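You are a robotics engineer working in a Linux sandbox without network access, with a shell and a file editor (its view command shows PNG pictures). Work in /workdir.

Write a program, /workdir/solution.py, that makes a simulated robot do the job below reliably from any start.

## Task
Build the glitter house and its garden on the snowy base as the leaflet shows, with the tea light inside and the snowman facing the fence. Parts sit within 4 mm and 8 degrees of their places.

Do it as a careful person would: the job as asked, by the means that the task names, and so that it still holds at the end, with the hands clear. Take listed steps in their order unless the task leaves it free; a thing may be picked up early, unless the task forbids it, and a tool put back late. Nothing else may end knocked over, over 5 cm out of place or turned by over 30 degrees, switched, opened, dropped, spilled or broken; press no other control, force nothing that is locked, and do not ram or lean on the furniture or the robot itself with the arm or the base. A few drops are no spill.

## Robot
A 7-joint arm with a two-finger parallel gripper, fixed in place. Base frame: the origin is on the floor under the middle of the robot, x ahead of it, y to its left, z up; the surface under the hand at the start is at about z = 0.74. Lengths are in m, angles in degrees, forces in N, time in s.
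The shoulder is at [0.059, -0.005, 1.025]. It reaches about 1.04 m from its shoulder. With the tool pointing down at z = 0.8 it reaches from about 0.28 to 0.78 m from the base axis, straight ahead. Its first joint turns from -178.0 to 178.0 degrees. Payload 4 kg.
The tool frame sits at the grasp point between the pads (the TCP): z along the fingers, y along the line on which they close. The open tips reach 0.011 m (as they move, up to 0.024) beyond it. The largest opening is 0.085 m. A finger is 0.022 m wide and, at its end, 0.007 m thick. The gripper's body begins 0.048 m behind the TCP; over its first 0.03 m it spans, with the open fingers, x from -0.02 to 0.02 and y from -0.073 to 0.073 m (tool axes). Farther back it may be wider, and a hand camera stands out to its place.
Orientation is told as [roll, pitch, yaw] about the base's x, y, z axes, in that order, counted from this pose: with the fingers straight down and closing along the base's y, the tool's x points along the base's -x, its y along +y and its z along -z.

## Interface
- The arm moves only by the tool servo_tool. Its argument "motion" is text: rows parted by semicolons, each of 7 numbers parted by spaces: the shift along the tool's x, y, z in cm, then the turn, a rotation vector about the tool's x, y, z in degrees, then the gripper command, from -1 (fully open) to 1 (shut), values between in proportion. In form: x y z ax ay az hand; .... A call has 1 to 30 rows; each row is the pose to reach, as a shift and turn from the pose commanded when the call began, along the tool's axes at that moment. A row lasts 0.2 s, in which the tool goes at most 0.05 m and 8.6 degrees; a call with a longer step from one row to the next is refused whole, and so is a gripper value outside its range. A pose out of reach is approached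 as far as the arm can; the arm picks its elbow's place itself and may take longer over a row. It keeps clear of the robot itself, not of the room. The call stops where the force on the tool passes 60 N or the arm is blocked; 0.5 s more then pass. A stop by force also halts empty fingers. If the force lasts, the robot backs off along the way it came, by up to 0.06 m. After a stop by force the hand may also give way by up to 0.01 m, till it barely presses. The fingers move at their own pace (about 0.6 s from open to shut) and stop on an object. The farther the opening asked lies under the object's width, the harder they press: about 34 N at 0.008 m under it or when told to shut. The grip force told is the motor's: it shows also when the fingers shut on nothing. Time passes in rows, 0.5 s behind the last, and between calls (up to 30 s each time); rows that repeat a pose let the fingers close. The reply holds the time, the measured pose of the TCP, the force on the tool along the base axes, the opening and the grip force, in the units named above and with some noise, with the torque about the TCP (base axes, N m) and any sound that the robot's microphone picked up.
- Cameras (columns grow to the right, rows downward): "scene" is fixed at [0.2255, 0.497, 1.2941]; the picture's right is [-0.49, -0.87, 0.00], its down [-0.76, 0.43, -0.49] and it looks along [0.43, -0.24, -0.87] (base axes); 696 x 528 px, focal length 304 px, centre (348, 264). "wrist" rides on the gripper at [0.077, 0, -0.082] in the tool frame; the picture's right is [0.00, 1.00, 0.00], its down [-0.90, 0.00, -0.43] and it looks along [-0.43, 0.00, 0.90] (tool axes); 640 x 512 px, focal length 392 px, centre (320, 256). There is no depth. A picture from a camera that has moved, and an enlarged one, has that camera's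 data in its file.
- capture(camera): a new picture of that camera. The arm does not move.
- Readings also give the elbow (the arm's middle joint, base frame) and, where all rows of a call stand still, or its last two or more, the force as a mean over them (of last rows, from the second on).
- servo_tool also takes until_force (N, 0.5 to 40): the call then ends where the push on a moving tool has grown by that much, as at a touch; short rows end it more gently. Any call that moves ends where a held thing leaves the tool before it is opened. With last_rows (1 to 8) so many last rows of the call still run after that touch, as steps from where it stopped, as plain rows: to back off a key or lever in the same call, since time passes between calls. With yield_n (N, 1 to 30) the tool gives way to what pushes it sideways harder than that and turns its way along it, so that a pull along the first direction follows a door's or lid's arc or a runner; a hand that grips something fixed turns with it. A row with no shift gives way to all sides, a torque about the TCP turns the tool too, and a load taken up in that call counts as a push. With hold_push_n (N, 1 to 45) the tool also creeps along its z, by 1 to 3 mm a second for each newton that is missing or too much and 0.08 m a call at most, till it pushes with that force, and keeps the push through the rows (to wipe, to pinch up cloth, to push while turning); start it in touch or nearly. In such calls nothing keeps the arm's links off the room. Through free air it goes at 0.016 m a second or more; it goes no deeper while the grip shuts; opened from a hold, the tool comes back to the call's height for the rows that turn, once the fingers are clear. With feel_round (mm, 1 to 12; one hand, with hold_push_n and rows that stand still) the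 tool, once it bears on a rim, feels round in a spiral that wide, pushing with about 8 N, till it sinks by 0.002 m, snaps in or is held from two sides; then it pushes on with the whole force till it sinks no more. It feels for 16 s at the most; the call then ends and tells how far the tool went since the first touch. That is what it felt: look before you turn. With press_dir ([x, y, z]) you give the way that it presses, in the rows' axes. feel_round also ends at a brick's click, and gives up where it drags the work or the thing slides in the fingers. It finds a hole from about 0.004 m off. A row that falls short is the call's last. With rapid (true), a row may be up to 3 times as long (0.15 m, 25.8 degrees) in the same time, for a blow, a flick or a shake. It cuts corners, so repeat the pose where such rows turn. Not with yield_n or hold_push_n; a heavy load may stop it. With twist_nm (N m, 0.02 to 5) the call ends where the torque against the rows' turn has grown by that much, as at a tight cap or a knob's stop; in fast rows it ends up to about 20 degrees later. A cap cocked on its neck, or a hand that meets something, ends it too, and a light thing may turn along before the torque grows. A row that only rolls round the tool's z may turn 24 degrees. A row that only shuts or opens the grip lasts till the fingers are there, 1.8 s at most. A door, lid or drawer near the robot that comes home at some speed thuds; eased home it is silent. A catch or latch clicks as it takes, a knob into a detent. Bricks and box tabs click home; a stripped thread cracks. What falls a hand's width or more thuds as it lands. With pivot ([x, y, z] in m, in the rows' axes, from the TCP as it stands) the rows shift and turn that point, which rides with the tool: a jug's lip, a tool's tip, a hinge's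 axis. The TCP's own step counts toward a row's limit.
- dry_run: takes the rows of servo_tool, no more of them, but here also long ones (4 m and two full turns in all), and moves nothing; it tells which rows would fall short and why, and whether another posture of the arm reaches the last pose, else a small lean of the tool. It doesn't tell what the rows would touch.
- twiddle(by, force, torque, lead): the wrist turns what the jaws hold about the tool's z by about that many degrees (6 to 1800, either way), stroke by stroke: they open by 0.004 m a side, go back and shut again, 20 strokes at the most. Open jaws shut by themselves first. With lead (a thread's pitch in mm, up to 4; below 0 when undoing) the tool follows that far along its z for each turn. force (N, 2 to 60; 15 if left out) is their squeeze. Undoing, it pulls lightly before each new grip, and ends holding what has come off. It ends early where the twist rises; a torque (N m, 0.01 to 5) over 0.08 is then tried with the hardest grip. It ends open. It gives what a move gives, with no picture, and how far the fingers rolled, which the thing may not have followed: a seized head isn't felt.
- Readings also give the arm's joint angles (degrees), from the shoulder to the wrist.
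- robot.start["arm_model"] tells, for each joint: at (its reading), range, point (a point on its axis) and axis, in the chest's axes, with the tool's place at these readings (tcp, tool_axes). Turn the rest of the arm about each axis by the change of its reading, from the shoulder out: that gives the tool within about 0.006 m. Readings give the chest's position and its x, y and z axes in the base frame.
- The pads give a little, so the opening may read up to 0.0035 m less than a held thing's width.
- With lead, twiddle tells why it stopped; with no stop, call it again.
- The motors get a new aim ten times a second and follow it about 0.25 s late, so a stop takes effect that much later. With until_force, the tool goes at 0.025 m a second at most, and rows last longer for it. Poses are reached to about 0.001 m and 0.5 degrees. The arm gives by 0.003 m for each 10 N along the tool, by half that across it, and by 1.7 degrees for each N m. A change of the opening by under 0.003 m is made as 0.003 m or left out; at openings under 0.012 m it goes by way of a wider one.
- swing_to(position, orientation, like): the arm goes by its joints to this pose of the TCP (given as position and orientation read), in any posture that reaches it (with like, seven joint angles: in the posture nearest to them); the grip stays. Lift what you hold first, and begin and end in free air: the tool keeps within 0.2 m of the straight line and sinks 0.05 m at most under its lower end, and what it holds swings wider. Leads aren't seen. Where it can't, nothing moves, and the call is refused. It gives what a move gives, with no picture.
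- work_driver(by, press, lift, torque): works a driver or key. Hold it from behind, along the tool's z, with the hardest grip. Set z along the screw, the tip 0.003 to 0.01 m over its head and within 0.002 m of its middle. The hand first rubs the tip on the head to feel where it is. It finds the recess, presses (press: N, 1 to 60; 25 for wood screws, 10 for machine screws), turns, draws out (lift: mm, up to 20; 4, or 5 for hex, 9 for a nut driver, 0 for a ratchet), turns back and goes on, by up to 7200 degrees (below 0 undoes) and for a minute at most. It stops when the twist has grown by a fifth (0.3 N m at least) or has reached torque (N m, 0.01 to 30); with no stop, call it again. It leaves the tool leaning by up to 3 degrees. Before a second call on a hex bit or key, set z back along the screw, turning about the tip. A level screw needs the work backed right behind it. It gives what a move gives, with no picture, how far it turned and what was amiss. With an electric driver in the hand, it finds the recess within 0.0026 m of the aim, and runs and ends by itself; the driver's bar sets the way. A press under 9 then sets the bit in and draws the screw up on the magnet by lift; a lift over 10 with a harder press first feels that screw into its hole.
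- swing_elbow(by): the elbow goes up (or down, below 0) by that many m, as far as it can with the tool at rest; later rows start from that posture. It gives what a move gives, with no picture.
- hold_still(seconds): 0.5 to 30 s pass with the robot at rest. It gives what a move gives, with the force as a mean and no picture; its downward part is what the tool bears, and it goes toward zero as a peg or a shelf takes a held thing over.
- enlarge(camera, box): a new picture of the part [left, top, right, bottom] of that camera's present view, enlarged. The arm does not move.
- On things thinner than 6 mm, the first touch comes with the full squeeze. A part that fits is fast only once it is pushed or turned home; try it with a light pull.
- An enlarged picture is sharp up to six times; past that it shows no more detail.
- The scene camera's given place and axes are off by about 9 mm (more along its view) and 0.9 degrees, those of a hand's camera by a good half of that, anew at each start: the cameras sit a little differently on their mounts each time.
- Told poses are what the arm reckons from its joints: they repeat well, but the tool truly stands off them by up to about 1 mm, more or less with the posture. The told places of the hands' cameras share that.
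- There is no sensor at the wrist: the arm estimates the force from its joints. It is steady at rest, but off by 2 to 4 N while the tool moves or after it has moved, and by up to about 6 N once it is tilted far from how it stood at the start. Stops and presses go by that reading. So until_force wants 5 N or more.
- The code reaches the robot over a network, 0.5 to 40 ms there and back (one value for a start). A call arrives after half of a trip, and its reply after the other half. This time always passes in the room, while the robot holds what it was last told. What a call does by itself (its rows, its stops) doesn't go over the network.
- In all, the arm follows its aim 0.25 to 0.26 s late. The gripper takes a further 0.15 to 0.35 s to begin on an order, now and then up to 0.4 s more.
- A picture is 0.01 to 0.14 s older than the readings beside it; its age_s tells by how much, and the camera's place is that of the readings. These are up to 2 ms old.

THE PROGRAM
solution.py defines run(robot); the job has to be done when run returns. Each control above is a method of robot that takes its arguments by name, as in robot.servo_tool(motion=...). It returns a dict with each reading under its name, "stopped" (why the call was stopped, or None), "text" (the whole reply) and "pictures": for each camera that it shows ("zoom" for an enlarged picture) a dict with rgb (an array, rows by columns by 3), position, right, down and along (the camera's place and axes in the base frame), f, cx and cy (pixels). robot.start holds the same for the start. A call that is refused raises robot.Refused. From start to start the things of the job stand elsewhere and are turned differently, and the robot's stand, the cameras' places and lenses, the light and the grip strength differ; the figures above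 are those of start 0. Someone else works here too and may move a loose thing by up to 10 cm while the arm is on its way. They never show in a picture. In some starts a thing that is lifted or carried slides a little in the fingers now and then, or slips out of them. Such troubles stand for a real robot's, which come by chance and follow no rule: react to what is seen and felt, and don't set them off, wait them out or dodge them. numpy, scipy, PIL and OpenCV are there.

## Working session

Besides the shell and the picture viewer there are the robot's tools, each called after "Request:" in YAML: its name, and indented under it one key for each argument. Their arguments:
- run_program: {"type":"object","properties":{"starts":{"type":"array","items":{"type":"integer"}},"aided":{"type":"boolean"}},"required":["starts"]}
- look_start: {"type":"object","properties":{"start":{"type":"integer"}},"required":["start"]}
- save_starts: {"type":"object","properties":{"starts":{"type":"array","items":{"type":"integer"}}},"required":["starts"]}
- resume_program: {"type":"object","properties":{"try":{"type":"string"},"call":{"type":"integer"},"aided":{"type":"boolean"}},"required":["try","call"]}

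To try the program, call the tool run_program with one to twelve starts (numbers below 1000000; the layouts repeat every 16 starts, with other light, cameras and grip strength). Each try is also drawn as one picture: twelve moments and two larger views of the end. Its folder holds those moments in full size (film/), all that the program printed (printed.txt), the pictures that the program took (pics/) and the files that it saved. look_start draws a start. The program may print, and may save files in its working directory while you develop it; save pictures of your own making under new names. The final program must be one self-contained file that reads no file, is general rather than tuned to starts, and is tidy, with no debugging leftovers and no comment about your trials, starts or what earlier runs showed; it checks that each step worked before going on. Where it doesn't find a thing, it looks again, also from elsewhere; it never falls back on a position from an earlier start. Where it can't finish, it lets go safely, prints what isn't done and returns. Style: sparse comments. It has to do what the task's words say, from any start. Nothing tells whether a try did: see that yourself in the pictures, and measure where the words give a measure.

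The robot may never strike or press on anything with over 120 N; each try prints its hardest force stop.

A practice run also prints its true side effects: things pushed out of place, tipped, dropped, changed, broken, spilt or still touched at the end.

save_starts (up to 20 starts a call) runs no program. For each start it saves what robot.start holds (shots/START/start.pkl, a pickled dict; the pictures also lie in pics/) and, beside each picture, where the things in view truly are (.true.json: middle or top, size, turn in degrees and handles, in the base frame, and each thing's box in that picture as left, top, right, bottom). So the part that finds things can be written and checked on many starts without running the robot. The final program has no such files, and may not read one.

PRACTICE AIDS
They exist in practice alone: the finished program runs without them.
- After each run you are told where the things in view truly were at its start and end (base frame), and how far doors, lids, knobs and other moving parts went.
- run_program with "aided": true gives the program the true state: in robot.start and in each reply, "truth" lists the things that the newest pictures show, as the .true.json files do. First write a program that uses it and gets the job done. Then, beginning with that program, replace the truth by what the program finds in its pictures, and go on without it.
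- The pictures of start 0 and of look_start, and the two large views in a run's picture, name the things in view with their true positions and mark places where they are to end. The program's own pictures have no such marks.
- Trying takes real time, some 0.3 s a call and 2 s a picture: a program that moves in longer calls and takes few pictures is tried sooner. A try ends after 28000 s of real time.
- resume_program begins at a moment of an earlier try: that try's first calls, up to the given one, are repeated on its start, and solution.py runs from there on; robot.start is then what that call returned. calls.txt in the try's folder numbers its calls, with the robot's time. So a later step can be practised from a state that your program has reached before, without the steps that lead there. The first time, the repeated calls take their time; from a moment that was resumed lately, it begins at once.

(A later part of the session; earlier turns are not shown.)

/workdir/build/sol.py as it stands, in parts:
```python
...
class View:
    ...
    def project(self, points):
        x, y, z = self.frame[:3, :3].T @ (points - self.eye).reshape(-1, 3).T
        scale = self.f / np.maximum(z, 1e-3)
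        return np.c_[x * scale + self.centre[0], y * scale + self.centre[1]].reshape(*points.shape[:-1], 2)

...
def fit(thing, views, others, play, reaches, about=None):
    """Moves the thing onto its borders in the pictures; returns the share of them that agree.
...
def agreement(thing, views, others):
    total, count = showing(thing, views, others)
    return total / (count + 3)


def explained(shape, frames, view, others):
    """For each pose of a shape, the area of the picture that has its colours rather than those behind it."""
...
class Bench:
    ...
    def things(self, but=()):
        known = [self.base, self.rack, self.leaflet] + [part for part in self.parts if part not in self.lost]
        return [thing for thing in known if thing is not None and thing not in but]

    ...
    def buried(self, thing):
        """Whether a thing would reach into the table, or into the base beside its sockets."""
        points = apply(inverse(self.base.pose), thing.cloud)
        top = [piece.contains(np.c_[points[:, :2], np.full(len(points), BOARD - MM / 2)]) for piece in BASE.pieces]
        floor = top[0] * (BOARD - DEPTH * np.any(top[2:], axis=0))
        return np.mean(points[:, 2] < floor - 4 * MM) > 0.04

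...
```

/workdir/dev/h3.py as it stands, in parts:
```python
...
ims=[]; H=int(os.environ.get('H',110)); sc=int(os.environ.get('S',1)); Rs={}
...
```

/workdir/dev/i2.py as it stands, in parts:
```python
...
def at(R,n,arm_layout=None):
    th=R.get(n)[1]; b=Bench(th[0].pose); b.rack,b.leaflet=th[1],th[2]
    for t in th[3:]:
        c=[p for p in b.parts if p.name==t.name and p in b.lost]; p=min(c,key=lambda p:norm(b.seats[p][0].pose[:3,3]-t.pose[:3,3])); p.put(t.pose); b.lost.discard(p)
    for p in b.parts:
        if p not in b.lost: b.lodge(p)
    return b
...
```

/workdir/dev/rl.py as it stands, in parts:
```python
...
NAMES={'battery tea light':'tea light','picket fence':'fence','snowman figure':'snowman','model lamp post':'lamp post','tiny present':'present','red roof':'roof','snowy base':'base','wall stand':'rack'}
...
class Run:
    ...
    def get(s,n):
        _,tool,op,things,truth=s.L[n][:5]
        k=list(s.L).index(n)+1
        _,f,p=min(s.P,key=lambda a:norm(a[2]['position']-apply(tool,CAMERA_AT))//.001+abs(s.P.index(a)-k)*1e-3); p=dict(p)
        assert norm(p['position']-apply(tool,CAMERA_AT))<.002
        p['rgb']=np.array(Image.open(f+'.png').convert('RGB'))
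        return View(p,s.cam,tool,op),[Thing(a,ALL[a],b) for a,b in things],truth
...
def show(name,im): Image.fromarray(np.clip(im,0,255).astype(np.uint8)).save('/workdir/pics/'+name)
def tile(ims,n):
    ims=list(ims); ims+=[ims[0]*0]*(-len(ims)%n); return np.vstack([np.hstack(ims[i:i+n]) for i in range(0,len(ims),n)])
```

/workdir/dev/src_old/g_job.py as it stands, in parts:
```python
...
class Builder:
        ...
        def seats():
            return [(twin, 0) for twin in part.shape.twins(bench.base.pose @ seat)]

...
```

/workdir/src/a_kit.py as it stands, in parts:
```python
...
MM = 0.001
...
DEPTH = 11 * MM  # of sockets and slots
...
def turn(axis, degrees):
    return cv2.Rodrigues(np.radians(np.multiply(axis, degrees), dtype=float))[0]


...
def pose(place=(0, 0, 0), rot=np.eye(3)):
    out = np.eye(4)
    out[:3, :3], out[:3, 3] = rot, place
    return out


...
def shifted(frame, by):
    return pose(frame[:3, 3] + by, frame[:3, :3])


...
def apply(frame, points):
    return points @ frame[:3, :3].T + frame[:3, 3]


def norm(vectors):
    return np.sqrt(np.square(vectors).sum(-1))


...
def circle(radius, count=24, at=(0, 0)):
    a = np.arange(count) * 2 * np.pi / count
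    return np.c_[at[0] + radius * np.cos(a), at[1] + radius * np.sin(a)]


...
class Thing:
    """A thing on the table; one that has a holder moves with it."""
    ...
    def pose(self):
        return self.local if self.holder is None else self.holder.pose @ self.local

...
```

```bash
cd /workdir; cat src/g_job.py
```

```text
# ---------------------------------------------------------------- the job

# Where to try a part that does not go in: mm along the pads, and degrees about the vertical.
TRIES = [(0, 0), (0, 0), (3, 0), (-3, 0)]
SNOWMAN_TRIES = [(0, 0), (0, 5), (0, -5), (0, 10), (0, -10)]
SOFT_SQUEEZE = 3.4 * MM  # how far under a tree's width the fingers close


class Builder:
    def __init__(self, robot):
        self.robot, self.arm, self.camera = robot, Arm(robot), Camera()
        self.bench = self.planner = self.load = None
        self.hold, self.tried = None, np.eye(4)
        self.failures = (Setback, robot.Refused, ValueError)

    # ---- looking

    def look(self):
        picture = self.robot.capture(camera='wrist')['pictures']['wrist']
        return View(picture, self.camera, self.arm.pose, self.arm.opening)

    def look_high(self, tool):
        """A picture from high above the table, where nothing stands in the way."""
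        self.arm.follow([self.arm.within_reach(p) for p in self.arm.line_to(tool, 0.04)])
        return self.look()

    def look_at(self, place, turned, distance, pitch=10):
        """A picture of a place, with the hand turned so far against the arm's plane."""
        self.travel(self.arm.within_reach(view_pose(place, self.arm.bearing(place) + turned, pitch, distance)))
        return self.look()

    def look_round(self, place, distance):
        return [self.look_at(place, turned, distance) for turned in (-270, -150, -30)]

    def sweep(self, bearing, level, turns, radius=0.58):
        for by in turns:
            place = np.r_[self.arm.shoulder[:2], level] + turn(Z, bearing + by) @ X * radius
            yield self.look_high(view_pose(place, bearing + by - 15, 10, 0.42))

    def find_base(self):
        """Finds the base in the room camera's picture, or else by sweeping the hand camera round."""
        arm, level = self.arm, TABLE_GUESS
        scene = View(self.robot.start['pictures']['scene'], Camera())
        hints = [frame[:3, 3] for frame, likely in spot_base(scene, level, (0.2, 0), 0.8) if likely > 0.55]
        hints += [np.r_[arm.shoulder[:2], level] + turn(Z, by) @ X * 0.56 for by in (45, 20, -5, -30, -55, -80, 70, 95)]
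        for place in hints:
            try:
                arm.swing(arm.within_reach(view_pose(place, arm.bearing(place) - 25, 12, 0.38)))
            except self.robot.Refused:
                continue
            view = self.look()
            frame, likely = spot_base(view, level, place, 0.2)[0]
            if likely > 0.45:
                frame, share = fit_base([view], frame, (9, 7, 5, 4, 3), calibrate=True)
                if share > 0.4:
                    return frame, view
        raise Setback('the base was not found')

    def calibrate(self, views, reaches):
        self.bench.base.local, share = fit_base(views, self.bench.base.pose, reaches, calibrate=True)
        for view in views:
            view.refresh()
        return share

    def survey(self):
        frame, view = self.find_base()
        bench = self.bench = Bench(frame)
        self.planner = Planner(self.arm, bench)
        bearing = self.arm.bearing(frame[:3, 3])
        views = [view, *self.sweep(bearing, bench.level, (30, 10, -12, -34, -54))]
        balance(views)
        self.calibrate(views, (9, 7, 5, 4, 3, 2))
        bench.map_top(views)
        bench.find_leaflet(views)
        bench.map_clutter(views)
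        middle = bench.base.pose[:3, 3] + BOARD * Z
        views += [self.look_at(middle, turned, distance, pitch)
                  for turned, distance, pitch in ((-190, 0.27, 18), (-100, 0.24, 8), (-20, 0.24, -12))]
        if self.calibrate(views, (5, 4, 3, 2, 2)) < 0.5:
            raise Setback('the hand camera could not be calibrated on the base')
        for radius in (0.42, 0.72, None):
            if bench.rack is None:
                bench.track_rack(views)
            places = bench.places()
            for part in sorted(bench.lost, key=lambda part: (-part.shape.radius, part.name)):
                if not part.shape.panel:
                    bench.find(part, views, places, least=0.28, kinds=2)
            if not bench.lost or radius is None:
                break
            self.travel(shifted(self.arm.pose, 0.15 * Z))
            views += self.sweep(bearing, bench.level, (45, 20, -5, -30, -55, -75), radius)
            bench.map_top(views)
        bench.map_clutter(views)

    def recheck_base(self, views, guess=None):
        """Refits the base; says whether it is about where it was, or where it is guessed to be."""
        bench, before = self.bench, self.bench.base.pose
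        for reaches in ((4, 3, 2, 2), (10, 7, 5, 4, 3, 2)):
            bench.base.put(before if guess is None else guess)
            frame, share = fit_base(views, bench.base.pose, reaches, bench.things([bench.base]))
            if share > 0.45:
                bench.base.put(frame)
                return True
        bench.base.put(before)
        return False

    def refind(self, holder):
        """Finds the base or the rack after it has been moved, and what it may have shoved aside."""
        bench, views, found = self.bench, [], False
        place = holder.middle
        for turned in (-270, -150, -30):
            views.append(self.look_at(place, turned, 0.42))
            if not found and holder is bench.base:
                guesses = spot_base(views[-1], bench.level, place, 0.25)
                found = any(self.recheck_base(views[-1:], guess) for guess, _ in guesses)
        if not (bench.track_rack(views) if holder is bench.rack else found):
            raise Setback(f'the {holder.name} was not found again')
        if norm(holder.middle - place) > 0.01:
            bench.track_rack(views)
            bench.track_parts(views)

    def search(self, part):
        """Looks for a part that is not where it was, first close by, then all over the table.

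        Returns how well it matches. Its neighbours are looked for too, if they have been knocked aside.
        """
        bench, arm = self.bench, self.arm
        around = np.r_[(bench.base if part.local is None else part).middle[:2], bench.level]
        self.withdraw()
        arm.asked = WIDEST
        for everywhere in (False, True):
            bench.lost.add(part)
            if everywhere:
                self.travel(shifted(arm.pose, 0.1 * Z))
                views = list(self.sweep(arm.bearing(bench.base.middle), bench.level, (35, 15, -5, -25, -45, -65)))
            else:
                views = self.look_round(around, 0.3)
            if part.shape.panel:
                bench.track_rack(views)
            places = bench.places(step=5 * MM) if everywhere else bench.places(around, 0.16)
            for _ in range(2):
                if not (bench.find(part, views, places, 0.45, kinds=3) or bench.find(part, views, places, 0.04)):
                    break
                place = part.middle
                close = self.look_round(place, 0.19)
                likely = bench.find(part, close, bench.places(place, 0.035), least=0.25)
                if likely:
                    bench.track_parts(close + views)
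                    return likely
                bench.lost.add(part)
                places = places[norm((places - place)[:, :2]) > 0.04]
        raise Setback('it was not found')

    def recheck(self, thing, view, least=Bench.GOOD):
        """Refits a thing, and what holds it; says whether it is about where it was."""
        bench = self.bench
        if thing is bench.base:
            return self.recheck_base([view])
        if thing is bench.rack:
            return bench.find_rack([view])
        if thing.holder is not None:
            self.recheck(thing.holder, view)
            return bench.confirm(thing, [view], (0.7, 0.7, 0, 0, 0, 0.7), 0.7 * least)
        return bench.confirm(thing, [view], (4, 4, 0, 0, 0, 6) if thing.tilt < 1 else (3, 3, 0, 0, 0, 4), least)

    # ---- moving

    def points(self):
        """Points on the hand, as it is and as it is asked to be, and on its load."""
        hand = np.vstack([hand_cloud(size) for size in {round(self.arm.opening / MM), round(self.arm.asked / MM)}])
        return hand if self.load is None else np.vstack([hand, apply(self.load.local, self.load.shape.cloud)])

    def clear_of(self, tool, relief, way=Z):
        """The pose moved up this way as far as needed to be well clear of everything."""
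        for _ in range(3):
            tool = shifted(tool, max(relief.rise(apply(tool, self.points())) + MM, 0) * way / way[2])
        return tool

    def go(self, poses, **options):
        """Follows poses; a stop is a setback unless it was asked for, and so is losing the load."""
        arm, part = self.arm, self.load
        stopped = arm.follow(poses, **options)
        if part is not None and ('left the tool' in (stopped or '') or not arm.holding):
            arm.fingers(max(arm.opening - SOFT_SQUEEZE, 0) if part.shape.soft else arm.asked)
            if not arm.holding:
                part.put(part.pose)
                self.bench.lost.add(part)
                self.load = None
                raise Setback('it slipped out of the fingers')
        if stopped and not options:
            raise Setback(stopped)
        return stopped

    def travel(self, goal, way=Z, over=None):
        """Goes to a pose, or to above it where it is not well clear."""
        arm, relief = self.arm, self.bench.relief([self.load], over)
        route = self.planner.route(self.clear_of(goal, relief, way), self.points(), relief)
        self.go(route)
        arm.raise_elbow()
        if gap(arm.pose, route[-1])[0] > 8 * MM or gap(arm.pose, route[-1])[1] > 8:
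            raise Setback('the arm fell short of a pose')

    def feel(self, goal, step=6 * MM, force=8):
        """Moves slowly to a pose; says whether something stopped the hand short of it."""
        arm = self.arm
        poses = [arm.within_reach(p, 0.008) for p in arm.line(arm.pose, goal, step)]
        return bool(self.go(poses, until_force=force)) and gap(arm.pose, goal)[0] > 1.5 * MM

    def lift(self, by):
        self.go(self.arm.line(self.arm.pose, shifted(self.arm.pose, by * Z), 4 * MM))

    def settle(self, goal):
        """Takes out what a longer move has left over."""
        goal = self.arm.within_reach(goal, 0.008)
        for least in (0.3, 0.7):
            distance, degrees = gap(self.arm.pose, goal)
            if distance < least * MM and degrees < least or self.feel(goal):
                break

    def withdraw(self):
        """Takes the empty hand up and out from among the things."""
        arm = self.arm
        goal = self.clear_of(arm.pose, self.bench.relief([self.load]), way_out(arm.pose))
        self.go([arm.within_reach(p, 0.008) for p in arm.line(arm.pose, goal, 0.012)])

    def untwist(self):
        """Brings the arm back to its usual posture, high over the table."""
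        arm = self.arm
        if arm.twisted:
            self.withdraw()
            self.go([arm.within_reach(p) for p in arm.line(arm.pose, shifted(arm.pose, 0.2 * Z), 0.02)])
            bearing = arm.bearing(arm.pose[:3, 3])
            arm.swing(tool_pose(arm.shoulder + turn(Z, bearing) @ X * 0.4, bearing - 120))

    # ---- picking

    def approach(self, part, shunned):
        """Brings the open hand over the part and makes sure of its pose.

        Returns the hold, the spots to go to, and how well the part must match between the fingers.
        """
        bench, least = self.bench, Bench.GOOD
        for _ in range(5):
            if part in bench.lost:
                least = min(least, self.search(part)) * 0.6
                if bench.seated(part):
                    return None
            hold, spots = self.planner.plan(part, shunned)
            before, self.arm.asked = part.pose, hold.opening
            self.tried = before @ hold.tool
            self.travel(self.tried, way_out(self.tried), over=part.holder)
            view = self.look()
            if not self.recheck(part, view, least):
                bench.lost.add(part)
                continue
            if part.name == 'snowman' and part.tilt < 30:
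                self.find_face(part, [view])
            distance, degrees = gap(before, part.pose)
            if distance < 4 * MM and degrees < 7 and gap(self.arm.pose, view.hand[0].pose)[0] < MM:
                return hold, spots, least / 2
        raise Setback('it does not stay put')

    def find_face(self, snowman, views):
        for turned in (-90, -210, -330, None):
            before = snowman.pose
            if turn_to_nose(snowman, views):
                self.bench.confirm(snowman, views, (1, 1, 0, 0, 0, 5), 0.2)
                if gap(before, snowman.pose)[1] < 7:
                    snowman.put(before, snowman.holder)
                return
            if turned is not None:
                views.append(self.look_at(snowman.middle, turned, 0.2, 18))
        raise Setback('its nose was not seen')

    def close_on(self, part, hold):
        """Closes the fingers: hard on rigid parts, and on the soft trees just enough for a steady grip."""
        arm, width = self.arm, hold.grip.width
        if not part.shape.soft:
            arm.fingers(max(width - 5 * MM, 0))
            return arm.holding and arm.squeeze > 8 and arm.opening < width + 2.5 * MM
        for _ in range(3):
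            arm.fingers(width - SOFT_SQUEEZE)
            if arm.opening > arm.asked + 2.2 * MM:
                return True
            width = arm.opening
            arm.fingers(hold.opening)
        return False

    def pick(self, part, hold, least):
        arm, tool = self.arm, part.pose @ hold.tool
        way = way_out(tool)
        self.settle(shifted(tool, way / way[2] * (arm.pose[2, 3] - tool[2, 3])))
        if self.feel(tool):
            raise Setback('the fingers met something on the way down')
        if not self.bench.confirm(part, [self.look()], (2, 2, 0, 0, 0, 1), least):
            raise Setback('it is not between the fingers')
        tool = part.pose @ hold.tool
        self.settle(tool)
        if part.shape.panel and abs(part.pose[2, 1]) > 0.98 and self.feel(shifted(tool, -7 * MM * Z), MM, 5):
            self.lift((tip_reach(hold.opening) - tip_reach(hold.grip.width)) * tool[2, 2])  # shut fingers are longer
            tool = shifted(tool, (arm.pose[2, 3] - tool[2, 3]) * Z)
        if not self.close_on(part, hold):
            raise Setback('the fingers did not get hold of it')
        along = apply(inverse(arm.pose), tool[:3, 3]) * (1, 0, 1)
        part.holder, part.local = arm, pose(along) @ inverse(hold.tool)
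        self.load, self.hold = part, hold
        self.lift(max(self.bench.level + BOARD - part.cloud[:, 2].min(), 0) + 5 * MM)
        self.draw_out()

    def draw_out(self):
        """Draws the load sideways from under what overhangs it."""
        arm, relief = self.arm, self.bench.relief([self.load])
        hand, cloud = apply(arm.pose, hand_cloud(round(arm.opening / MM))), self.load.cloud
        if min(relief.rises(cloud)) < 0.01:
            return
        for by in np.insert(np.vstack([circle(radius * MM, 16) for radius in range(6, 60, 6)]), 2, 0, axis=1):
            if min(relief.rises(cloud + by)) < 0 and all(min(relief.rises(hand + s * by)) < 0 for s in (0.3, 0.6, 1)):
                self.feel(shifted(arm.pose, by + 2 * MM * unit(by)))
                return

    # ---- placing

    def measure_load(self, view, doubt):
        """Finds how far the part has slid down in the fingers and, in doubt, whether it has swung."""
        part, y = self.load, self.arm.pose[:3, 1]
        others, across = self.bench.things([part]), unit(np.cross(y, Z))
        pads = apply(self.arm.pose, apply(inverse(self.hold.tool), self.hold.grip.centre))
        about, start = pose(pads, np.c_[across, y, np.cross(across, y)]), part.pose
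        roll = 2 if part.name == 'snowman' else 0.4

        def trial(down, swung, play):
            part.put(shifted(about, -down * Z) @ pose(rot=turn(Y, swung)) @ inverse(about) @ start, self.arm)
            share = fit(part, [view], others, play, (7, 4, 3, 2, 1.5), about)
            return share * (share > 0.3 and not self.bench.buried(part)), part.pose

        if part.shape.panel and self.hold.grip.width < 5 * MM:  # edge-on, neither shows
            slides, doubt = [trial(0, 0, (0.3, 0.3, 0.3, roll, 0.4, roll))], False
        else:
            slides = [trial(down * MM, 0, (0.3 + doubt, 0.3, 3, roll, 0.4 + 2 * doubt, roll)) for down in (0, 8, 16)]
        swings = [trial(down * MM, swung, (1, 0.3, 3, roll, 4, roll))
                  for down in (0, 8) for swung in (0, -12, 12, -30, 30, -55, 55) if doubt]
        shares, frames = map(np.array, zip(*slides, *swings))
        areas = explained(part.shape, frames, view, others)
        tolls = np.r_[0, [1] * (len(slides) - 1), [3] * len(swings)] * (0.02 * abs(areas[0]) + 10)
        best = np.where(shares >= np.clip(shares[0], 0.3, 0.55), areas - tolls, -np.inf).argmax()
        part.put(frames[best] if shares[best] else start, self.arm)

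    def look_down(self, spot, doubt=False):
        """Measures the load; says whether the spot is still where it was."""
        view = self.look()
        self.measure_load(view, doubt)
        return spot.holder is None or self.recheck(spot.holder, view)

    def over(self, spot, height, aside=0, yaw=0):
        """The tool pose that has the load so high over a spot."""
        middle = apply(spot.pose, self.load.shape.middle * Z)
        return spin(yaw, middle + height * Z + aside) @ shifted(spot.pose, -middle) @ inverse(self.load.local)

    def bring(self, spots, doubt):
        """Carries the load to just over the best of the spots; returns that spot."""
        arm, part, bench, sure = self.arm, self.load, self.bench, False
        for _ in range(5):
            spot = self.planner.best_spot(inverse(part.local), self.hold, spots, bench.relief([part]))[1]
            if spot is None and gap(inverse(part.local), self.hold.tool)[1] > 8:
                raise Setback('it has swung in the fingers')
            spot = spot or spots[0]
            side = bench.base.pose[:3, :3] @ spot.side
            before = self.over(spot, DEPTH + 0.012, side)
            self.travel(before, over=spot.holder)
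            if self.look_down(spot, doubt) or sure:
                distance, degrees = gap(before, self.over(spot, DEPTH + 0.012, side))
                if distance > 0.012 or degrees > 8:
                    continue
                height = arm.pose[2, 3] - self.over(spot, 0)[2, 3]
                if height < DEPTH + 0.022:
                    return spot
                self.settle(self.over(spot, height, side))
                if self.feel(self.over(spot, DEPTH + 0.008, side)):
                    self.lift(0.008)
                if self.look_down(spot) or sure:
                    return spot
            before = spot.pose
            self.refind(spot.holder)
            sure = gap(before, spot.pose)[0] < 3 * MM
        raise Setback('its place does not stay put')

    def wiggle(self):
        """Presses the load lightly and moves it round a little, to free it from the rim of a socket."""
        foot = self.load.pose[:3, 3]
        start, around = shifted(self.arm.pose, -foot), np.vstack([circle(1.4 * MM, 6)] * 2 + [(0, 0)])
        self.go([spin(2 * np.sin(k * np.pi / 2), foot + (*at, -1.5 * MM)) @ start for k, at in enumerate(around)])

    def feel_round(self):
        down = -Z @ self.arm.pose[:3, :3]
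        self.go([self.arm.pose] * 2, hold_push_n=9, feel_round=3, press_dir=down.tolist())

    def sound(self, spot):
        """Touches a panel down beside its slot, to feel how far it has slid in the fingers."""
        relief = self.bench.relief([self.load])
        height = self.arm.pose[2, 3] - self.over(spot, 0)[2, 3]
        aside = min((spot.pose[:3, 1] * side * 7 * MM for side in (-1, 1)),
                    key=lambda by: relief.crowding(apply(self.over(spot, DEPTH + 2 * MM, by), self.points())))
        self.settle(self.over(spot, height, aside))
        if self.feel(self.over(spot, 0, aside), 1.5 * MM, 6):
            self.load.put(shifted(self.load.pose, (spot.pose[2, 3] + DEPTH - self.load.pose[2, 3]) * Z), self.arm)
        self.lift(0.012)

    def put_in(self, spots, doubt=False):
        """Takes the load to the best of the spots and works it in by feel; returns that spot."""
        arm, part = self.arm, self.load
        for count, (along, yaw) in enumerate(SNOWMAN_TRIES if part.name == 'snowman' else TRIES):
            spot = self.bring(spots, doubt or count > 1)
            aside = unit(np.cross(arm.pose[:3, 1], Z)) * along * MM
            self.settle(self.over(spot, DEPTH + 3 * MM, aside, yaw))
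            goal = self.over(spot, -MM, aside, yaw)
            for remedy in (self.wiggle, self.feel_round, None):
                self.feel(goal, 1.5 * MM, 6 if part.shape.soft else 8)
                in_place = self.look_down(spot)
                height = arm.pose[2, 3] - self.over(spot, 0)[2, 3]
                if height < 4.5 * MM:
                    return spot
                if remedy is None or spot.holder is None or height > DEPTH + (3 if in_place else -1) * MM:
                    break
                remedy()
                goal = shifted(arm.pose, (self.over(spot, -MM)[2, 3] - arm.pose[2, 3]) * Z)
            self.lift(DEPTH + 5 * MM)
            if part.shape.panel and spot.holder is not None and in_place:
                self.sound(spot)
        raise Setback('it does not go in')

    def let_go(self, spot=None):
        part, self.load = self.load, None
        part.put(part.pose)
        self.arm.fingers(self.hold.opening - 3 * MM)
        if spot is not None:
            part.put(spot.pose, spot.holder)
        self.withdraw()
        if spot is None:
            self.bench.lost.add(part)

    def check(self, part):
        """Looks from two sides at how a part has come to sit."""
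        bench, views = self.bench, [self.look()]
        winding = self.arm.winding(self.arm.pose)
        views.append(self.look_at(part.middle, winding + (60 if winding < -180 else -60), 0.19, 0))
        if not (self.recheck_base(views) or self.recheck_base(views[-1:])):
            self.refind(bench.base)
            views = self.look_round(part.middle, 0.19)
        if bench.confirm(part, views, (1.5, 1.5, 4, 3, 3, 3), 0.3):
            bench.lodge(part)
        if not bench.seated(part):
            bench.lost.add(part)

    def move(self, part, shunned):
        """Takes a part to its seat, or to where it can be gripped better."""
        self.untwist()
        choice = self.approach(part, shunned)
        if choice is not None:
            (hold, spots, least), fallen = choice, part.tilt > 10
            self.pick(part, hold, least)
            self.let_go(self.put_in(spots, doubt=fallen))
            if self.bench.seated(part):
                self.check(part)

    def put_down(self):
        """Frees the hand after a setback: the load is stood up somewhere, or else laid down as it is held."""
        arm, part = self.arm, self.load
        if part is None:
            return arm.fingers(max(arm.opening + 8 * MM, arm.asked))
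        relief = self.bench.relief([part])
        stands = [spot for spot in self.planner.stands(part, relief) if spot not in self.bench.seats[part]]
        stand = self.planner.best_spot(inverse(part.local), self.hold, stands, relief)[1]
        if stand is not None:
            with suppress(*self.failures):
                self.let_go(self.put_in([stand]))
        if self.load is None:
            return None
        for place, _ in self.planner.clearings(part, relief, 1):
            self.travel(shifted(arm.pose, place - part.middle))
        self.feel(shifted(arm.pose, (self.bench.level - part.cloud[:, 2].min() - 2 * MM) * Z), 3 * MM, 6)
        return self.let_go()

    def inspect(self):
        """Looks the work over; a part that is amiss is looked for, so that it can be set right."""
        bench = self.bench
        self.arm.asked = WIDEST
        views = self.look_round(bench.base.middle, 0.28)
        if not self.recheck_base(views):
            self.refind(bench.base)
        for part in bench.amiss(views):
            self.search(part)

    def undone(self):
        return [part for part in self.bench.parts if not self.bench.seated(part)]

    def build(self):
        self.survey()
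        shunned, tries = defaultdict(list), Counter()
        while self.undone():
            part = self.undone()[0]
            tries[part] += 1
            if tries[part] > 8:
                raise Setback(f'the {part.name} could not be put in place')
            try:
                self.move(part, shunned[part])
                if not self.undone() or tries[part] > 1 and self.bench.seated(part):
                    self.inspect()
            except self.failures as failure:
                print(f'{part.name}: {failure}')
                shunned[part].append(self.tried)
                with suppress(*self.failures):
                    self.put_down()

    def stand_back(self):
        if self.load is not None:
            self.let_go()
        self.withdraw()
        self.travel(shifted(self.arm.pose, 0.06 * Z))


def run(robot):
    builder = Builder(robot)
    try:
        builder.build()
    except builder.failures as failure:
        print(f'Stopped: {failure}')
    if builder.bench is None:
        print('Nothing is built.')
        return
    with suppress(*builder.failures):
        builder.stand_back()
    undone = [part.name for part in builder.undone()]
    print('Not in place: ' + ', '.join(undone) if undone else 'The house and its garden are built.')
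```

```bash
cd /workdir; cat dev/f1.py; cat dev/hook.py; cat dev/rl.py; cat dev/build.sh; cat dev/brief.sh; cat dev/drop_b.py dev/drop_a.py; ls runs | tail -30; df -h /workdir | tail -1
```

```text
from i2 import *
# f1.py run layout call name : wide find on the 3 views ending at call
R=Run(sys.argv[1]); ks=[k for k in R.L if k<=int(sys.argv[3])][-3:]; V=[R.get(k)[0] for k in ks]; arm,b0=scene(sys.argv[1],int(sys.argv[2])); b=at(R,ks[-1]); b.top=b0.top
F=[f for f in pickle.load(open(R.d+'/finds.pkl','rb')) if f[1][-1]==ks[-1]][0]; p=b.parts[F[0]]; t=time.process_time()
q=b.find(p,V,b.places(F[2],.16),.04); u=[u for u in R.get(ks[-1])[2] if NAMES.get(u['name'],u['name'])==p.name]
print(p.name,'%.2f'%q,p.middle*1000,'%.0f'%p.tilt,[(x['centre'],x['tilt']) for x in u],'%.0fs'%(time.process_time()-t))


# ======== development overlay (not part of the final program)
import time as _time, pickle as _pickle, traceback as _tb
_NAMES={'battery tea light':'tea light','picket fence':'fence','snowman figure':'snowman','model lamp post':'lamp post','tiny present':'present','red roof':'roof','snowy base':'base','wall stand':'rack'}
_LOG=open('dev.txt','w'); _VIEWS=[]; _CALLS=[]; _B=[]; _FINDS=[]
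_DROP={'names':(),'seed':0,'at':None,'done':set(),'span':(0.5,11),'go_on':False}
def _p(*a): print(*a,file=_LOG,flush=True)
def _f(v,n=1): return '['+' '.join(f'{x:.{n}f}' for x in np.ravel(v))+']'
class _Robot:
    def __init__(s,r): s.r=r; s.start=r.start; s.Refused=r.Refused; s.n=0; s.truth=r.start.get('truth',[]); s.t=0
    def call(s,k,**a):
        s.n+=1; o=getattr(s.r,k)(**a); s.truth=o.get('truth',s.truth); s.t=o.get('time',s.t)
        _CALLS.append((s.n,k,{x:o.get(x) for x in ('time','position','orientation','contact_force','opening','finger_force','joint angles','elbow','stopped')},o.get('truth'),o['text'][:300] if k=='swing_elbow' else ''))
        if o.get('stopped'): _p(f'      #{s.n} {"touch" if "as much as" in o["stopped"] else "STOP "+o["stopped"][:70]} F',_f(o.get('contact_force',0)))
        return o
    def __getattr__(s,k):
        def g(**a):
            b=_B[0]
            if k=='servo_tool' and b.load is not None and _DROP['at'] is not None:
                rows=[r.split() for r in a['motion'].split(';')]; j=int(_DROP['at']/.2); _DROP['at']-=.2*len(rows)
                if j<len(rows):
                    _DROP['at']=None; _DROP['done'].add(b.load); h=rows[0][6]; rows=rows[:j+3]
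                    for r in rows[j:]: r[6]='%.3f'%max(float(h)-2*.014/.085,-1)
                    s.call(k,motion='; '.join(' '.join(r) for r in rows+rows[-1:]*2))
                    o=s.call(k,motion='; '.join(['0 0 0 0 0 0 '+h]*4)); _p(f'   DROP #{s.n} at',_f(apply(inverse(b.bench.base.pose),np.array(o['position']))*1000,0)); return dict(o,stopped='left the tool')
            return s.call(k,**a)
        return g
def _err(b,t):
    c=[u for u in b.robot.truth if _NAMES.get(u['name'],u['name'])==t.name]
    if not c or t.local is None: return '-'
    m=apply(t.pose,t.shape.middle*(0,0,1)); u=min(c,key=lambda u:norm(u['centre']-m))
    k=360/t.shape.folds
    return _f((m-u['centre'])*1000)+f" yaw {0 if k==15 or t.tilt>30 else (yaw_of(t.pose)-u['yaw']+k/2)%k-k/2:.1f} tilt {t.tilt:.1f}/{u.get('tilt')}"
def _wrap(cls,name,after):
    f=getattr(cls,name)
    def g(self,*a,**k):
        t=_time.process_time()
        try: o=f(self,*a,**k)
        except Setback as e: _p(f'   !{name}: {e}'); raise
        except Exception as e: _p('   !!',_tb.format_exc()[-400:]); raise
        after(self,o,_time.process_time()-t,*a); return o
    setattr(cls,name,g)
def _look(s,o,t): _VIEWS.append((s.robot.n,o.hand[0].pose,s.arm.opening,[(x.name,x.pose) for x in s.bench.things()] if s.bench else [],s.robot.truth,s.load and (s.load.name,s.load.local))); o.n=s.robot.n
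_wrap(Builder,'look',_look)
_wrap(Builder,'survey',lambda s,o,t:_p(f'survey #{s.robot.n} {t:.0f}s mount',_f(s.camera.mount[:3,3]*1000),'lost',[p.name for p in s.bench.lost],'leaflet',s.bench.leaflet is not None,_err(s,s.bench.base)))
_wrap(Builder,'approach',lambda s,o,t,part,*a:_p(f'{part.name} #{s.robot.n} t={s.robot.t:.0f} q {_Q[0]:.2f}',o and f'lean {angle((part.pose@o[0].tool)[:3,2],-Z):.0f} {"RESCUE"+_f(o[0].grip.centre*1000,0) if o[0].grip.cost>=5 else ""} to {"seat" if o[1][0] in s.bench.seats[part] else "stand" if o[1][0].pose[2,2]>.9 else "bed"}',_err(s,part)))
def _closed(s,o,t,part,h):
    _p(f'   close {o} q {_Q[0]:.2f} {s.arm.asked*1000:.1f}/{s.arm.opening*1000:.1f}/{h.grip.width*1000:.1f} {s.arm.squeeze}N',_err(s,part))
    _DROP['at']=_DROP['rng'].uniform(*_DROP['span']) if part.name in _DROP['names'] and part not in _DROP['done'] else None
_wrap(Builder,'close_on',_closed)
_wrap(Builder,'recheck_base',lambda s,o,t,*a:o or _p(f'   base? #{s.robot.n}',_err(s,s.bench.base)))
_wrap(Builder,'check',lambda s,o,t,part,*a:_p(f'   sits {s.bench.seated(part)} q {_Q[0]:.2f}',_err(s,part)))
_wrap(Builder,'search',lambda s,o,t,part,*a:_p(f'   search #{s.robot.n} cpu {t:.0f} q {o:.2f} at',_f(apply(inverse(s.bench.base.pose),part.middle)*1000,0),_err(s,part)))
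_wrap(Builder,'put_in',lambda s,o,t,*a:_p(f'   in #{s.robot.n} lean {angle(s.arm.pose[:3,2],-Z):.0f} off %.1f %.1f'%tuple(np.multiply(s.load.off(o.pose),(1000,1)))))
_wrap(Builder,'move',lambda *a:0); _wrap(Builder,'put_down',lambda *a:0); _wrap(Builder,'inspect',lambda s,*a:_p(f'inspected #{s.robot.n}'))
_Q=[0]
for _n in ('wiggle','feel_round'): _wrap(Builder,_n,lambda s,o,t,_n=_n:_p(f'   {_n} #{s.robot.n}'))
_wrap(Builder,'refind',lambda s,o,t,h:_p(f'   refound {h.name} #{s.robot.n}',_err(s,h)))
_wrap(Bench,'match',lambda s,o,t,*a:_Q.__setitem__(0,o))
_wrap(Bench,'confirm',lambda s,o,t,th,*a:o or _p(f'   confirm fails {th.name} #{_B[0].robot.n} {_Q[0]:.2f}'))
_wrap(Bench,'amiss',lambda s,o,t,*a:o and _p('   amiss',[p.name for p in o]))
_wrap(Bench,'find',lambda s,o,t,part,views,places,*a:_B[0].robot.n>30 and (_FINDS.append((s.parts.index(part),[v.n for v in views],places.mean(0),len(places),o,part.pose if o else None)),_p(f'     find {part.name} #{views[-1].n} {t:.0f}s {o:.2f}',_err(_B[0],part) if o else '')))
_fit=fit; _S=[]
def fit(*a,**k): o=_fit(*a,**k); _S.append(o); return o
_ml=Builder.measure_load
def _measure(s,view,*a,**k):
    b=s.load.pose; _S.clear(); _ml(s,view,*a,**k); y=s.arm.pose[:3,1]; R=np.c_[unit(np.cross(y,Z)),y,Z]
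    _p(f'   load #{s.robot.n} s {_S[0]:.2f}/{max(_S):.2f} moved',_f((s.load.pose[:3,3]-b[:3,3])@R*1000),_f(rotvec(s.load.pose[:3,:3]@b[:3,:3].T)@R),'err',_err(s,s.load))
Builder.measure_load=_measure
_undone=Builder.undone; _SKIP=[]; _build=Builder.build; _survey=Builder.survey
def _go_on(s):
    while True:
        try: return _build(s)
        except Setback as e:
            if not _DROP['go_on'] or s.bench is None or not s.undone(): raise
            _p('GIVE UP',e); _SKIP.append(s.undone()[0]); Builder.survey=lambda s:0
            if s.bench.parts.index(_SKIP[-1])<5: _SKIP.append(s.bench.parts[5])
Builder.undone=lambda s:[p for p in _undone(s) if p not in _SKIP]
Builder.build=_go_on
_run=run
def run(robot):
    r=_Robot(robot); t=_time.time(); i=Builder.__init__; _DROP['rng']=np.random.default_rng(_DROP['seed']+int(abs(robot.start['position'][0])*1e4))
    def init(s,x): i(s,x); _B.append(s)
    Builder.__init__=init
    try: _run(r)
    finally:
        _p(f'end #{r.n} sim {r.t:.0f}s real {_time.time()-t:.0f}s cpu {_time.process_time():.0f}s')
        b=_B[0]; _pickle.dump((_VIEWS,b.camera.mount,b.camera.gain),open('views.pkl','wb')); _pickle.dump(_CALLS,open('calls.pkl','wb')); _pickle.dump(_FINDS,open('finds.pkl','wb'))
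_wrap(Builder,'sound',lambda s,o,t,*a:_p(f'   sounded #{s.robot.n}',_err(s,s.load)))
_do=Builder.draw_out
def _draw(s):
    p=s.arm.pose; _do(s)
    if s.arm.pose is not p: _p(f'   drew out #{s.robot.n}',_f((s.arm.pose-p)[:3,3]*1000,0))
Builder.draw_out=_draw
import sys,time,pickle,json,os; sys.path.insert(0,'/workdir/build')
from sol import *
from PIL import Image
np.set_printoptions(precision=1,suppress=True,linewidth=200)
NAMES={'battery tea light':'tea light','picket fence':'fence','snowman figure':'snowman','model lamp post':'lamp post','tiny present':'present','red roof':'roof','snowy base':'base','wall stand':'rack'}
ALL=dict(SHAPES,base=BASE,rack=RACK,leaflet=LEAFLET)
class Run:
    def __init__(s,d):
        import glob
        s.d=sorted(glob.glob(f"/workdir/runs/{d}*"),key=len)[0]; L,m,g=pickle.load(open(s.d+'/views.pkl','rb'))
        s.L={l[0]:l for l in L}; s.P=sorted([(int(os.path.basename(f).split('_')[0]),f[:-5],json.load(open(f))) for f in glob.glob(s.d+'/pics/*_wrist.json')],key=lambda a:a[0]); s.cam=Camera(); s.cam.mount,s.cam.gain=m,g
    def get(s,n):
        _,tool,op,things,truth=s.L[n][:5]
        k=list(s.L).index(n)+1
        _,f,p=min(s.P,key=lambda a:norm(a[2]['position']-apply(tool,CAMERA_AT))//.001+abs(s.P.index(a)-k)*1e-3); p=dict(p)
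        assert norm(p['position']-apply(tool,CAMERA_AT))<.002
        p['rgb']=np.array(Image.open(f+'.png').convert('RGB'))
        return View(p,s.cam,tool,op),[Thing(a,ALL[a],b) for a,b in things],truth
def draw(v,things,sc=1,only=None):
    im=cv2.resize(np.clip(v.rgb*1.3,0,255).astype(np.uint8),None,fx=sc,fy=sc,interpolation=cv2.INTER_CUBIC)
    for t in only or things:
        p,n,c=outline(v,t,things)
        for u in v.project(apply(t.pose,p)): cv2.circle(im,tuple(((u+.5)*sc-.5).round().astype(int).tolist()),0,(255,255,0),-1)
    return im
def crop(v,im,t,sc,h=110):
    c=((v.project(t.middle)+.5)*sc).astype(int); im=cv2.copyMakeBorder(im,*[h*sc]*4,cv2.BORDER_CONSTANT); return im[c[1]:c[1]+2*h*sc,c[0]:c[0]+2*h*sc]
def show(name,im): Image.fromarray(np.clip(im,0,255).astype(np.uint8)).save('/workdir/pics/'+name)
def tile(ims,n):
    ims=list(ims); ims+=[ims[0]*0]*(-len(ims)%n); return np.vstack([np.hstack(ims[i:i+n]) for i in range(0,len(ims),n)])
#!/bin/sh
# build.sh -> build/sol.py and solution.py with dev overlay; build.sh final -> clean solution.py
cd /workdir; cat src/*.py > build/sol.py
if [ "$1" = final ]; then cp build/sol.py solution.py; else cat build/sol.py dev/hook.py $1 > solution.py; fi
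python3 -m py_compile solution.py
#!/bin/sh
# brief.sh run-prefix: only the unusual lines of each run
for d in /workdir/runs/$1*/; do b=$(basename $d); echo "== $b"; /workdir/dev/show.sh $b 1 2000 | awk '/^[a-z]/{h=$0; if($0~/^(survey|end|GIVE)/||$0!~/to seat|^inspected/||$4<0.5&&$4>0||$5<0.5&&$5>0)print; next} /^   in #/{if($(NF-1)>2.5||$NF>2.5)print substr(h,1,12),$0; next} {print substr(h,1,12),$0}' | head -n ${2:-30}; done
_DROP.update(names=tuple(SHAPES),go_on=True)
_DROP.update(names=('tea light','roof','blue tree','gold tree','green tree','present','snowman','lamp post','fence'),go_on=True)
012_start3
012_start30
013_start17
014_start17
014_start3
014_start30
015_start17
015_start30
016_start18
016_start21
016_start25
016_start31
017_start21
017_start31
018_start21
018_start31
019_start200
019_start201
019_start203
019_start204
020_start208
020_start209
020_start210
020_start211
020_start212
020_start213
021_start214
021_start215
021_start218
021_start221
/dev/vda        252G  4.2G   78G   6% /
```

```bash
cd /workdir/dev; ./build.sh; cat i2.py; for a in "021_start214 6 766" "021_start218 10 722"; do python3 f1.py $a; done; grep -n -A28 '^snowman' ../runs/021_start214/dev.txt | head -70
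```

```text
from p1 import *
import re
def at(R,n,arm_layout=None):
    th=R.get(n)[1]; b=Bench(th[0].pose); b.rack,b.leaflet=th[1],th[2]
    for t in th[3:]:
        c=[p for p in b.parts if p.name==t.name and p in b.lost]; p=min(c,key=lambda p:norm(b.seats[p][0].pose[:3,3]-t.pose[:3,3])); p.put(t.pose); b.lost.discard(p)
    for p in b.parts:
        if p not in b.lost: b.lodge(p)
    return b
if __name__=='__main__':
  for run in sys.argv[1:]:
    R=Run(run)
    for n in [int(x) for x in re.findall(r'inspected #(\d+)',open(R.d+'/dev.txt').read())][:7]+([660] if run.endswith('221') else []):
        ks=[k for k in R.L if k<=n][-3:]; V=[R.get(k)[0] for k in ks]; b=at(R,ks[-1]); o=''
        if b.seated(b.parts[5]): continue
        for p in b.parts[:5]:
            if not b.seated(p): continue
            tot,cnt=showing(p,V,b.things()); t=Thing(p.name,p.shape,p.pose); q=b.match(t,V,(1.5,1.5,3,3,3,3),but=[p]); e=t.off(p.pose)
            o+=f' {p.name[:2]}{cnt:.0f}:{tot/(cnt+1)*100:.0f}/{q*100:.0f},{e[0]*1000:.1f},{e[1]:.0f}'
        print(run[-3:],n,o)
snowman 0.24 [452.8 530.9 769.8] 84 [([0.427, 0.448, 0.783], 17)] 17s
snowman 0.26 [385.1 538.3 770. ] 84 [([0.338, 0.475, 0.783], 29)] 16s
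187:snowman #741 t=1488 q 0.64 lean 0  to seat [0.5 -0.2 -0.4] yaw 1.9 tilt 0.0/0
188-   close True q 0.49 19.4/24.1/24.4 17.4N [0.5 0.0 -0.4] yaw 1.9 tilt 0.0/0
189-   load #751 s 0.71/0.71 moved [0.2 -0.3 0.4] [0.2 -0.1 0.2] err [0.4 -0.7 0.4] yaw 2.8 tilt 0.3/0
190-   DROP #754 at [40 -18 114]
191-   !put_in: it slipped out of the fingers
192-   !move: it slipped out of the fingers
193-     find snowman #766 5s 0.23 [22.0 80.6 -13.7] yaw 0.0 tilt 97.9/17
194-     find snowman #775 12s 0.00 
195-     find snowman #766 5s 0.14 [44.8 -26.2 -12.6] yaw 0.0 tilt 89.9/17
196-     find snowman #784 13s 0.00 
197-     find snowman #797 9s 0.36 [34.0 73.0 -13.7] yaw 0.0 tilt 97.8/17
198-     find snowman #806 13s 0.00 
199-     find snowman #797 9s 0.24 [-49.0 127.0 -13.7] yaw 0.0 tilt 97.7/17
200-     find snowman #816 12s 0.00 
201-   !search: it was not found
202-   !approach: it was not found
203-   !move: it was not found
204-     find snowman #827 5s 0.19 [0.7 0.2 5.6] yaw 139.3 tilt 0.0/17
205-     find snowman #838 12s 0.00 
206-     find snowman #827 5s 0.12 [28.7 88.3 -12.6] yaw 0.0 tilt 90.0/17
207-     find snowman #847 12s 0.00 
208-     find snowman #860 9s 0.25 [27.5 79.5 -13.7] yaw 0.0 tilt 97.7/17
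209-     find snowman #869 12s 0.00 
210-     find snowman #860 9s 0.25 [-47.4 127.3 -13.7] yaw 0.0 tilt 97.7/17
211-     find snowman #878 12s 0.00 
212-   !search: it was not found
213-   !approach: it was not found
214-   !move: it was not found
215-     find snowman #889 5s 0.19 [0.8 -0.0 5.6] yaw 139.3 tilt 0.0/17
```

```bash
cd /workdir/dev; cat h3.py h2.py; cat p1.py | head -30; cat > g1.py <<'E'
from i2 import *
R=Run(sys.argv[1]); ims=[]
for n in sys.argv[2].split(','):
  for k in [k for k in R.L if k<=int(n)][-3:]:
    v,th,tr=R.get(k); u=[u for u in tr if NAMES.get(u['name'],u['name'])==sys.argv[3]]
    if u: c=np.array(u[0]['centre']); U=u[0]
    h=int(45e-3*v.f/norm(v.eye-c)); p=v.project(c).astype(int); im=cv2.copyMakeBorder(np.clip(v.rgb*1.3,0,255),*[300]*4,cv2.BORDER_CONSTANT)[p[1]+300-h:p[1]+300+h,p[0]+300-h:p[0]+300+h]
    ims.append(cv2.resize(im,(330,330),interpolation=cv2.INTER_CUBIC))
print(U); show('a.png',tile(ims,3))
E
python3 g1.py 021_start214 827,838 snowman
```

```text
from rl import *
ims=[]; H=int(os.environ.get('H',110)); sc=int(os.environ.get('S',1)); Rs={}
for a in sys.argv[1:]:
    r,n=a.split(':'); R=Rs.setdefault(r,Run(r)); n=int(n); n=min(R.L,key=lambda k:abs(k-n)); v,th,tr=R.get(n); load=R.L[n][5]
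    ts=sorted([x for x in th if load and x.name==load[0]] or th,key=lambda x:norm(x.middle-v.hand[0].pose[:3,3]))[:1]
    im=draw(v,th,sc,ts)
    for u in v.project(apply(ts[0].pose,ts[0].shape.corners[:8])): cv2.circle(im,tuple(((u+.5)*sc-.5).round().astype(int).tolist()),2,(0,255,255),-1)
    im=crop(v,im,ts[0],sc,H).copy(); cv2.putText(im,str(n),(3,14),0,.5,(255,255,255)); ims.append(im)
show('a.png',tile(ims,int(os.environ.get('C',5))))
from rl import *
R=Run(sys.argv[1]); ims=[]; H=int(os.environ.get('H',110)); sc=int(os.environ.get('S',1))
for a in sys.argv[2:]:
    n,name=a.split(':'); n=int(n); n=min(R.L,key=lambda k:abs(k-n)); v,th,tr=R.get(n)
    c=[u for u in tr if name in u['name']]; c=sorted(c,key=lambda u:norm(u['centre']-v.hand[0].pose[:3,3]))
    ts=sorted([x for x in th if name in x.name],key=lambda x:norm(x.middle-v.hand[0].pose[:3,3]))[:1]
    t=Thing('',SHAPES['present'],pose(np.array(c[0]['centre'])-.014*Z)) if c else ts[0]
    im=crop(v,draw(v,th,sc,ts or th[:1]),t,sc,H).copy(); im=cv2.resize(im,(2*H*sc,)*2) if im.size else np.zeros((2*H*sc,2*H*sc,3),np.uint8)
    cv2.putText(im,str(n),(3,14),0,.5,(255,255,255)); ims.append(im)
show('a.png',tile(ims,int(os.environ.get('C',5))))
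from rl import *
import types
def scene(run,layout):
    R=Run(run); st=pickle.load(open(f'/workdir/shots/{layout}/start.pkl','rb')); arm=Arm(types.SimpleNamespace(start=st))
    n=[k for k,l in R.L.items() if len(l[3])==17][0]; th=R.L[n][3]; D=dict(th)
    b=Bench(D['base']); b.rack=Thing('rack',RACK,D['rack']); b.leaflet=Thing('leaflet',LEAFLET,D['leaflet'])
    V=[R.get(k)[0] for k in list(R.L)[:9]]
    for p,(a,f) in zip(b.parts,th[3:]): p.put(f); b.lost.discard(p)
    for p in b.parts: b.lodge(p)
    b.map_top(V[:6]); b.map_clutter(V)
    return arm,b
if __name__=='__main__':
    arm,b=scene(sys.argv[1],int(sys.argv[2])); P=Planner(arm,b); rng=np.random.default_rng(1)
    for p in b.parts:
        home=p.middle; out=[]; t=time.process_time()
        for rest in p.shape.rests():
            o=''
            for k in range(int(sys.argv[3])):
                rel=b.relief([p])
                for _ in range(200):
                    at=home+(b.seats[p][0].pose[:3,3]-home)*rng.random()+rng.normal(0,.03,3); at[2]=b.level
                    A=resting(p.shape,[rest]); f=shifted(A[rng.integers(len(A))],at)
                    r=list(rel.rises(apply(f,p.shape.cloud)))[-1]
                    on=(abs(apply(inverse(b.base.pose),apply(f,p.shape.middle)))[:2]<(.1,.065)).all()
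                    if on and r<.0195: f=shifted(f,BOARD*Z); break
                    if r<.001: break
                p.put(f); s='B' if on else 'T'
                for step in range(4):
                    try: h,sp=P.plan(p,[])
                    except Setback: s+='X'; break
{'name': 'snowman figure', 'centre': [0.427, 0.448, 0.783], 'size': [0.025, 0.025, 0.061], 'yaw': -32.0, 'tilt': 17, 'foot_top_z': [0.748, 0.817]}
```

View /workdir/pics/a.png

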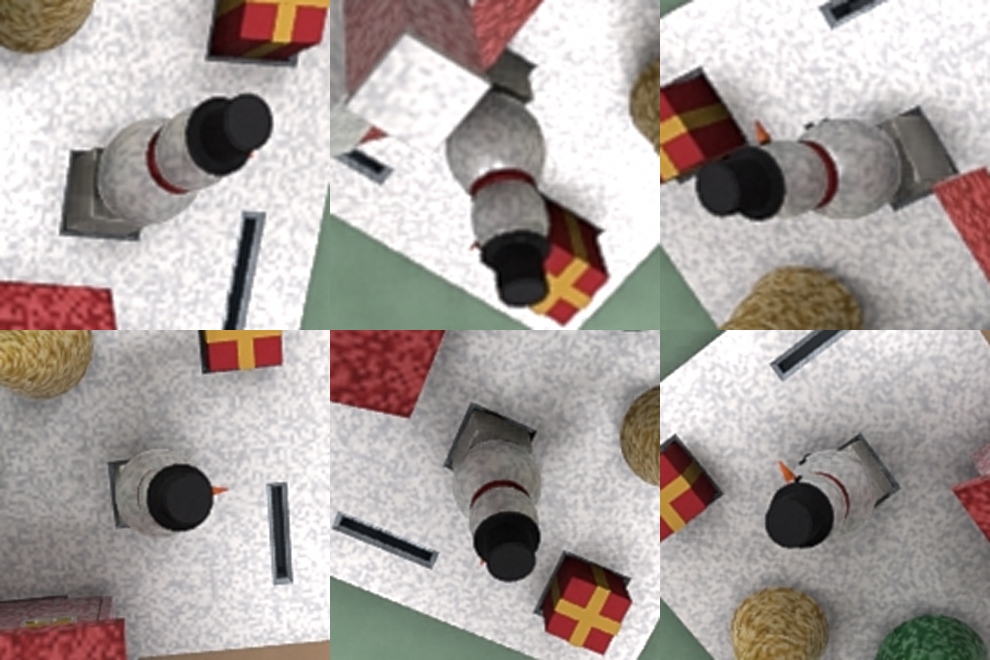

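```bash
cd /workdir/dev; cat > g2.py <<'E'
from i2 import *
def cocked(seat):
    mouth=apply(seat,DEPTH*Z)
    return [pose(mouth,turn((*axis,0),tilt))@shifted(seat,6*MM*Z-mouth) for axis in circle(1,8) for tilt in (15,30)]
for run,calls in (('021_start214',(766,827,838)),('021_start218',(722,))):
  R=Run(run)
  for n in calls:
    ks=[k for k in R.L if k<=n][-3:]; V=[R.get(k)[0] for k in ks]; b=at(R,ks[-1]); p=b.parts[10]; b.lost.add(p); others=b.things([p])
    u=[u for u in R.get(ks[-1])[2] if 'snowman' in u['name']][0]
    G=cocked(b.seats[p][0].pose); t=time.process_time()
    A=np.array([agreement(Thing('',p.shape,g),V,others) for g in G]); t1=time.process_time()
    E=sum(explained(p.shape,G,v,others) for v in V); print(run,n,'t',t1-t,time.process_time()-t1,u['tilt'])
    for k in np.argsort(-E)[:4]:
        tr=Thing('snowman',p.shape,G[k]); s=fit(tr,V,others,(3,3,3,8,8,10),(8,6,4,3,2,2)); a=agreement(tr,V,others)
        print('  ',k,'A %.2f E %.0f'%(A[k],E[k]),'-> share %.2f agree %.2f'%(s,a),(tr.middle-u['centre'])*1000,'%.0f'%tr.tilt,b.buried(tr), sum(explained(p.shape,[tr.pose],v,others) for v in V))
E
python3 g2.py
```

```text
021_start214 766 t 0.14747662000000006 0.10916530899999999 17
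   0 A 0.76 E 505 -> share 0.81 agree 0.87 [ 0.2 -0.2 -0.5] 19 False [660.4]
   2 A 0.66 E 296 -> share 0.80 agree 0.87 [ 0.1 -0.2 -0.5] 19 False [664.7]
   1 A 0.61 E 252 -> share 0.81 agree 0.87 [ 0.2 -0.2 -0.6] 19 False [660.4]
   14 A 0.54 E 145 -> share 0.14 agree 0.54 [-5.8  1.2  1.3] 24 False [105.1]
021_start214 827 t 0.15089585000000016 0.12314085999999991 17
   0 A 0.77 E 558 -> share 0.78 agree 0.86 [ 0.2 -0.6 -0.8] 18 False [729.7]
   1 A 0.69 E 294 -> share 0.78 agree 0.86 [ 0.2 -0.6 -0.8] 18 False [729.3]
   2 A 0.67 E 280 -> share 0.79 agree 0.86 [ 0.2 -0.6 -0.7] 18 False [731.2]
   14 A 0.61 E 128 -> share 0.54 agree 0.84 [-0.5  0.5  0.8] 18 False [710.]
021_start214 838 t 0.13086213000000013 0.18154734999999977 17
   0 A 0.74 E 861 -> share 0.83 agree 0.86 [ 0.2 -0.4 -1.2] 18 False [1172.3]
   2 A 0.63 E 482 -> share 0.83 agree 0.86 [ 0.2 -0.4 -1.2] 18 False [1172.4]
   1 A 0.56 E 400 -> share 0.84 agree 0.86 [ 0.2 -0.4 -1.2] 18 False [1171.5]
   14 A 0.49 E 171 -> share 0.15 agree 0.49 [-6.1  3.2  4.4] 18 False [34.6]
021_start218 722 t 0.13098717000000004 0.11818507 29
   13 A 0.73 E 434 -> share 0.74 agree 0.86 [ 0.2 -1.  -0.2] 31 False [756.8]
   11 A 0.66 E 309 -> share 0.25 agree 0.69 [ 0.9  2.6 -0.9] 29 False [346.4]
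   12 A 0.62 E 219 -> share 0.71 agree 0.86 [-0.1 -1.4 -0.3] 30 False [747.3]
   10 A 0.59 E 186 -> share 0.18 agree 0.62 [10.1 -1.2 -6.3] 31 True [202.7]
```

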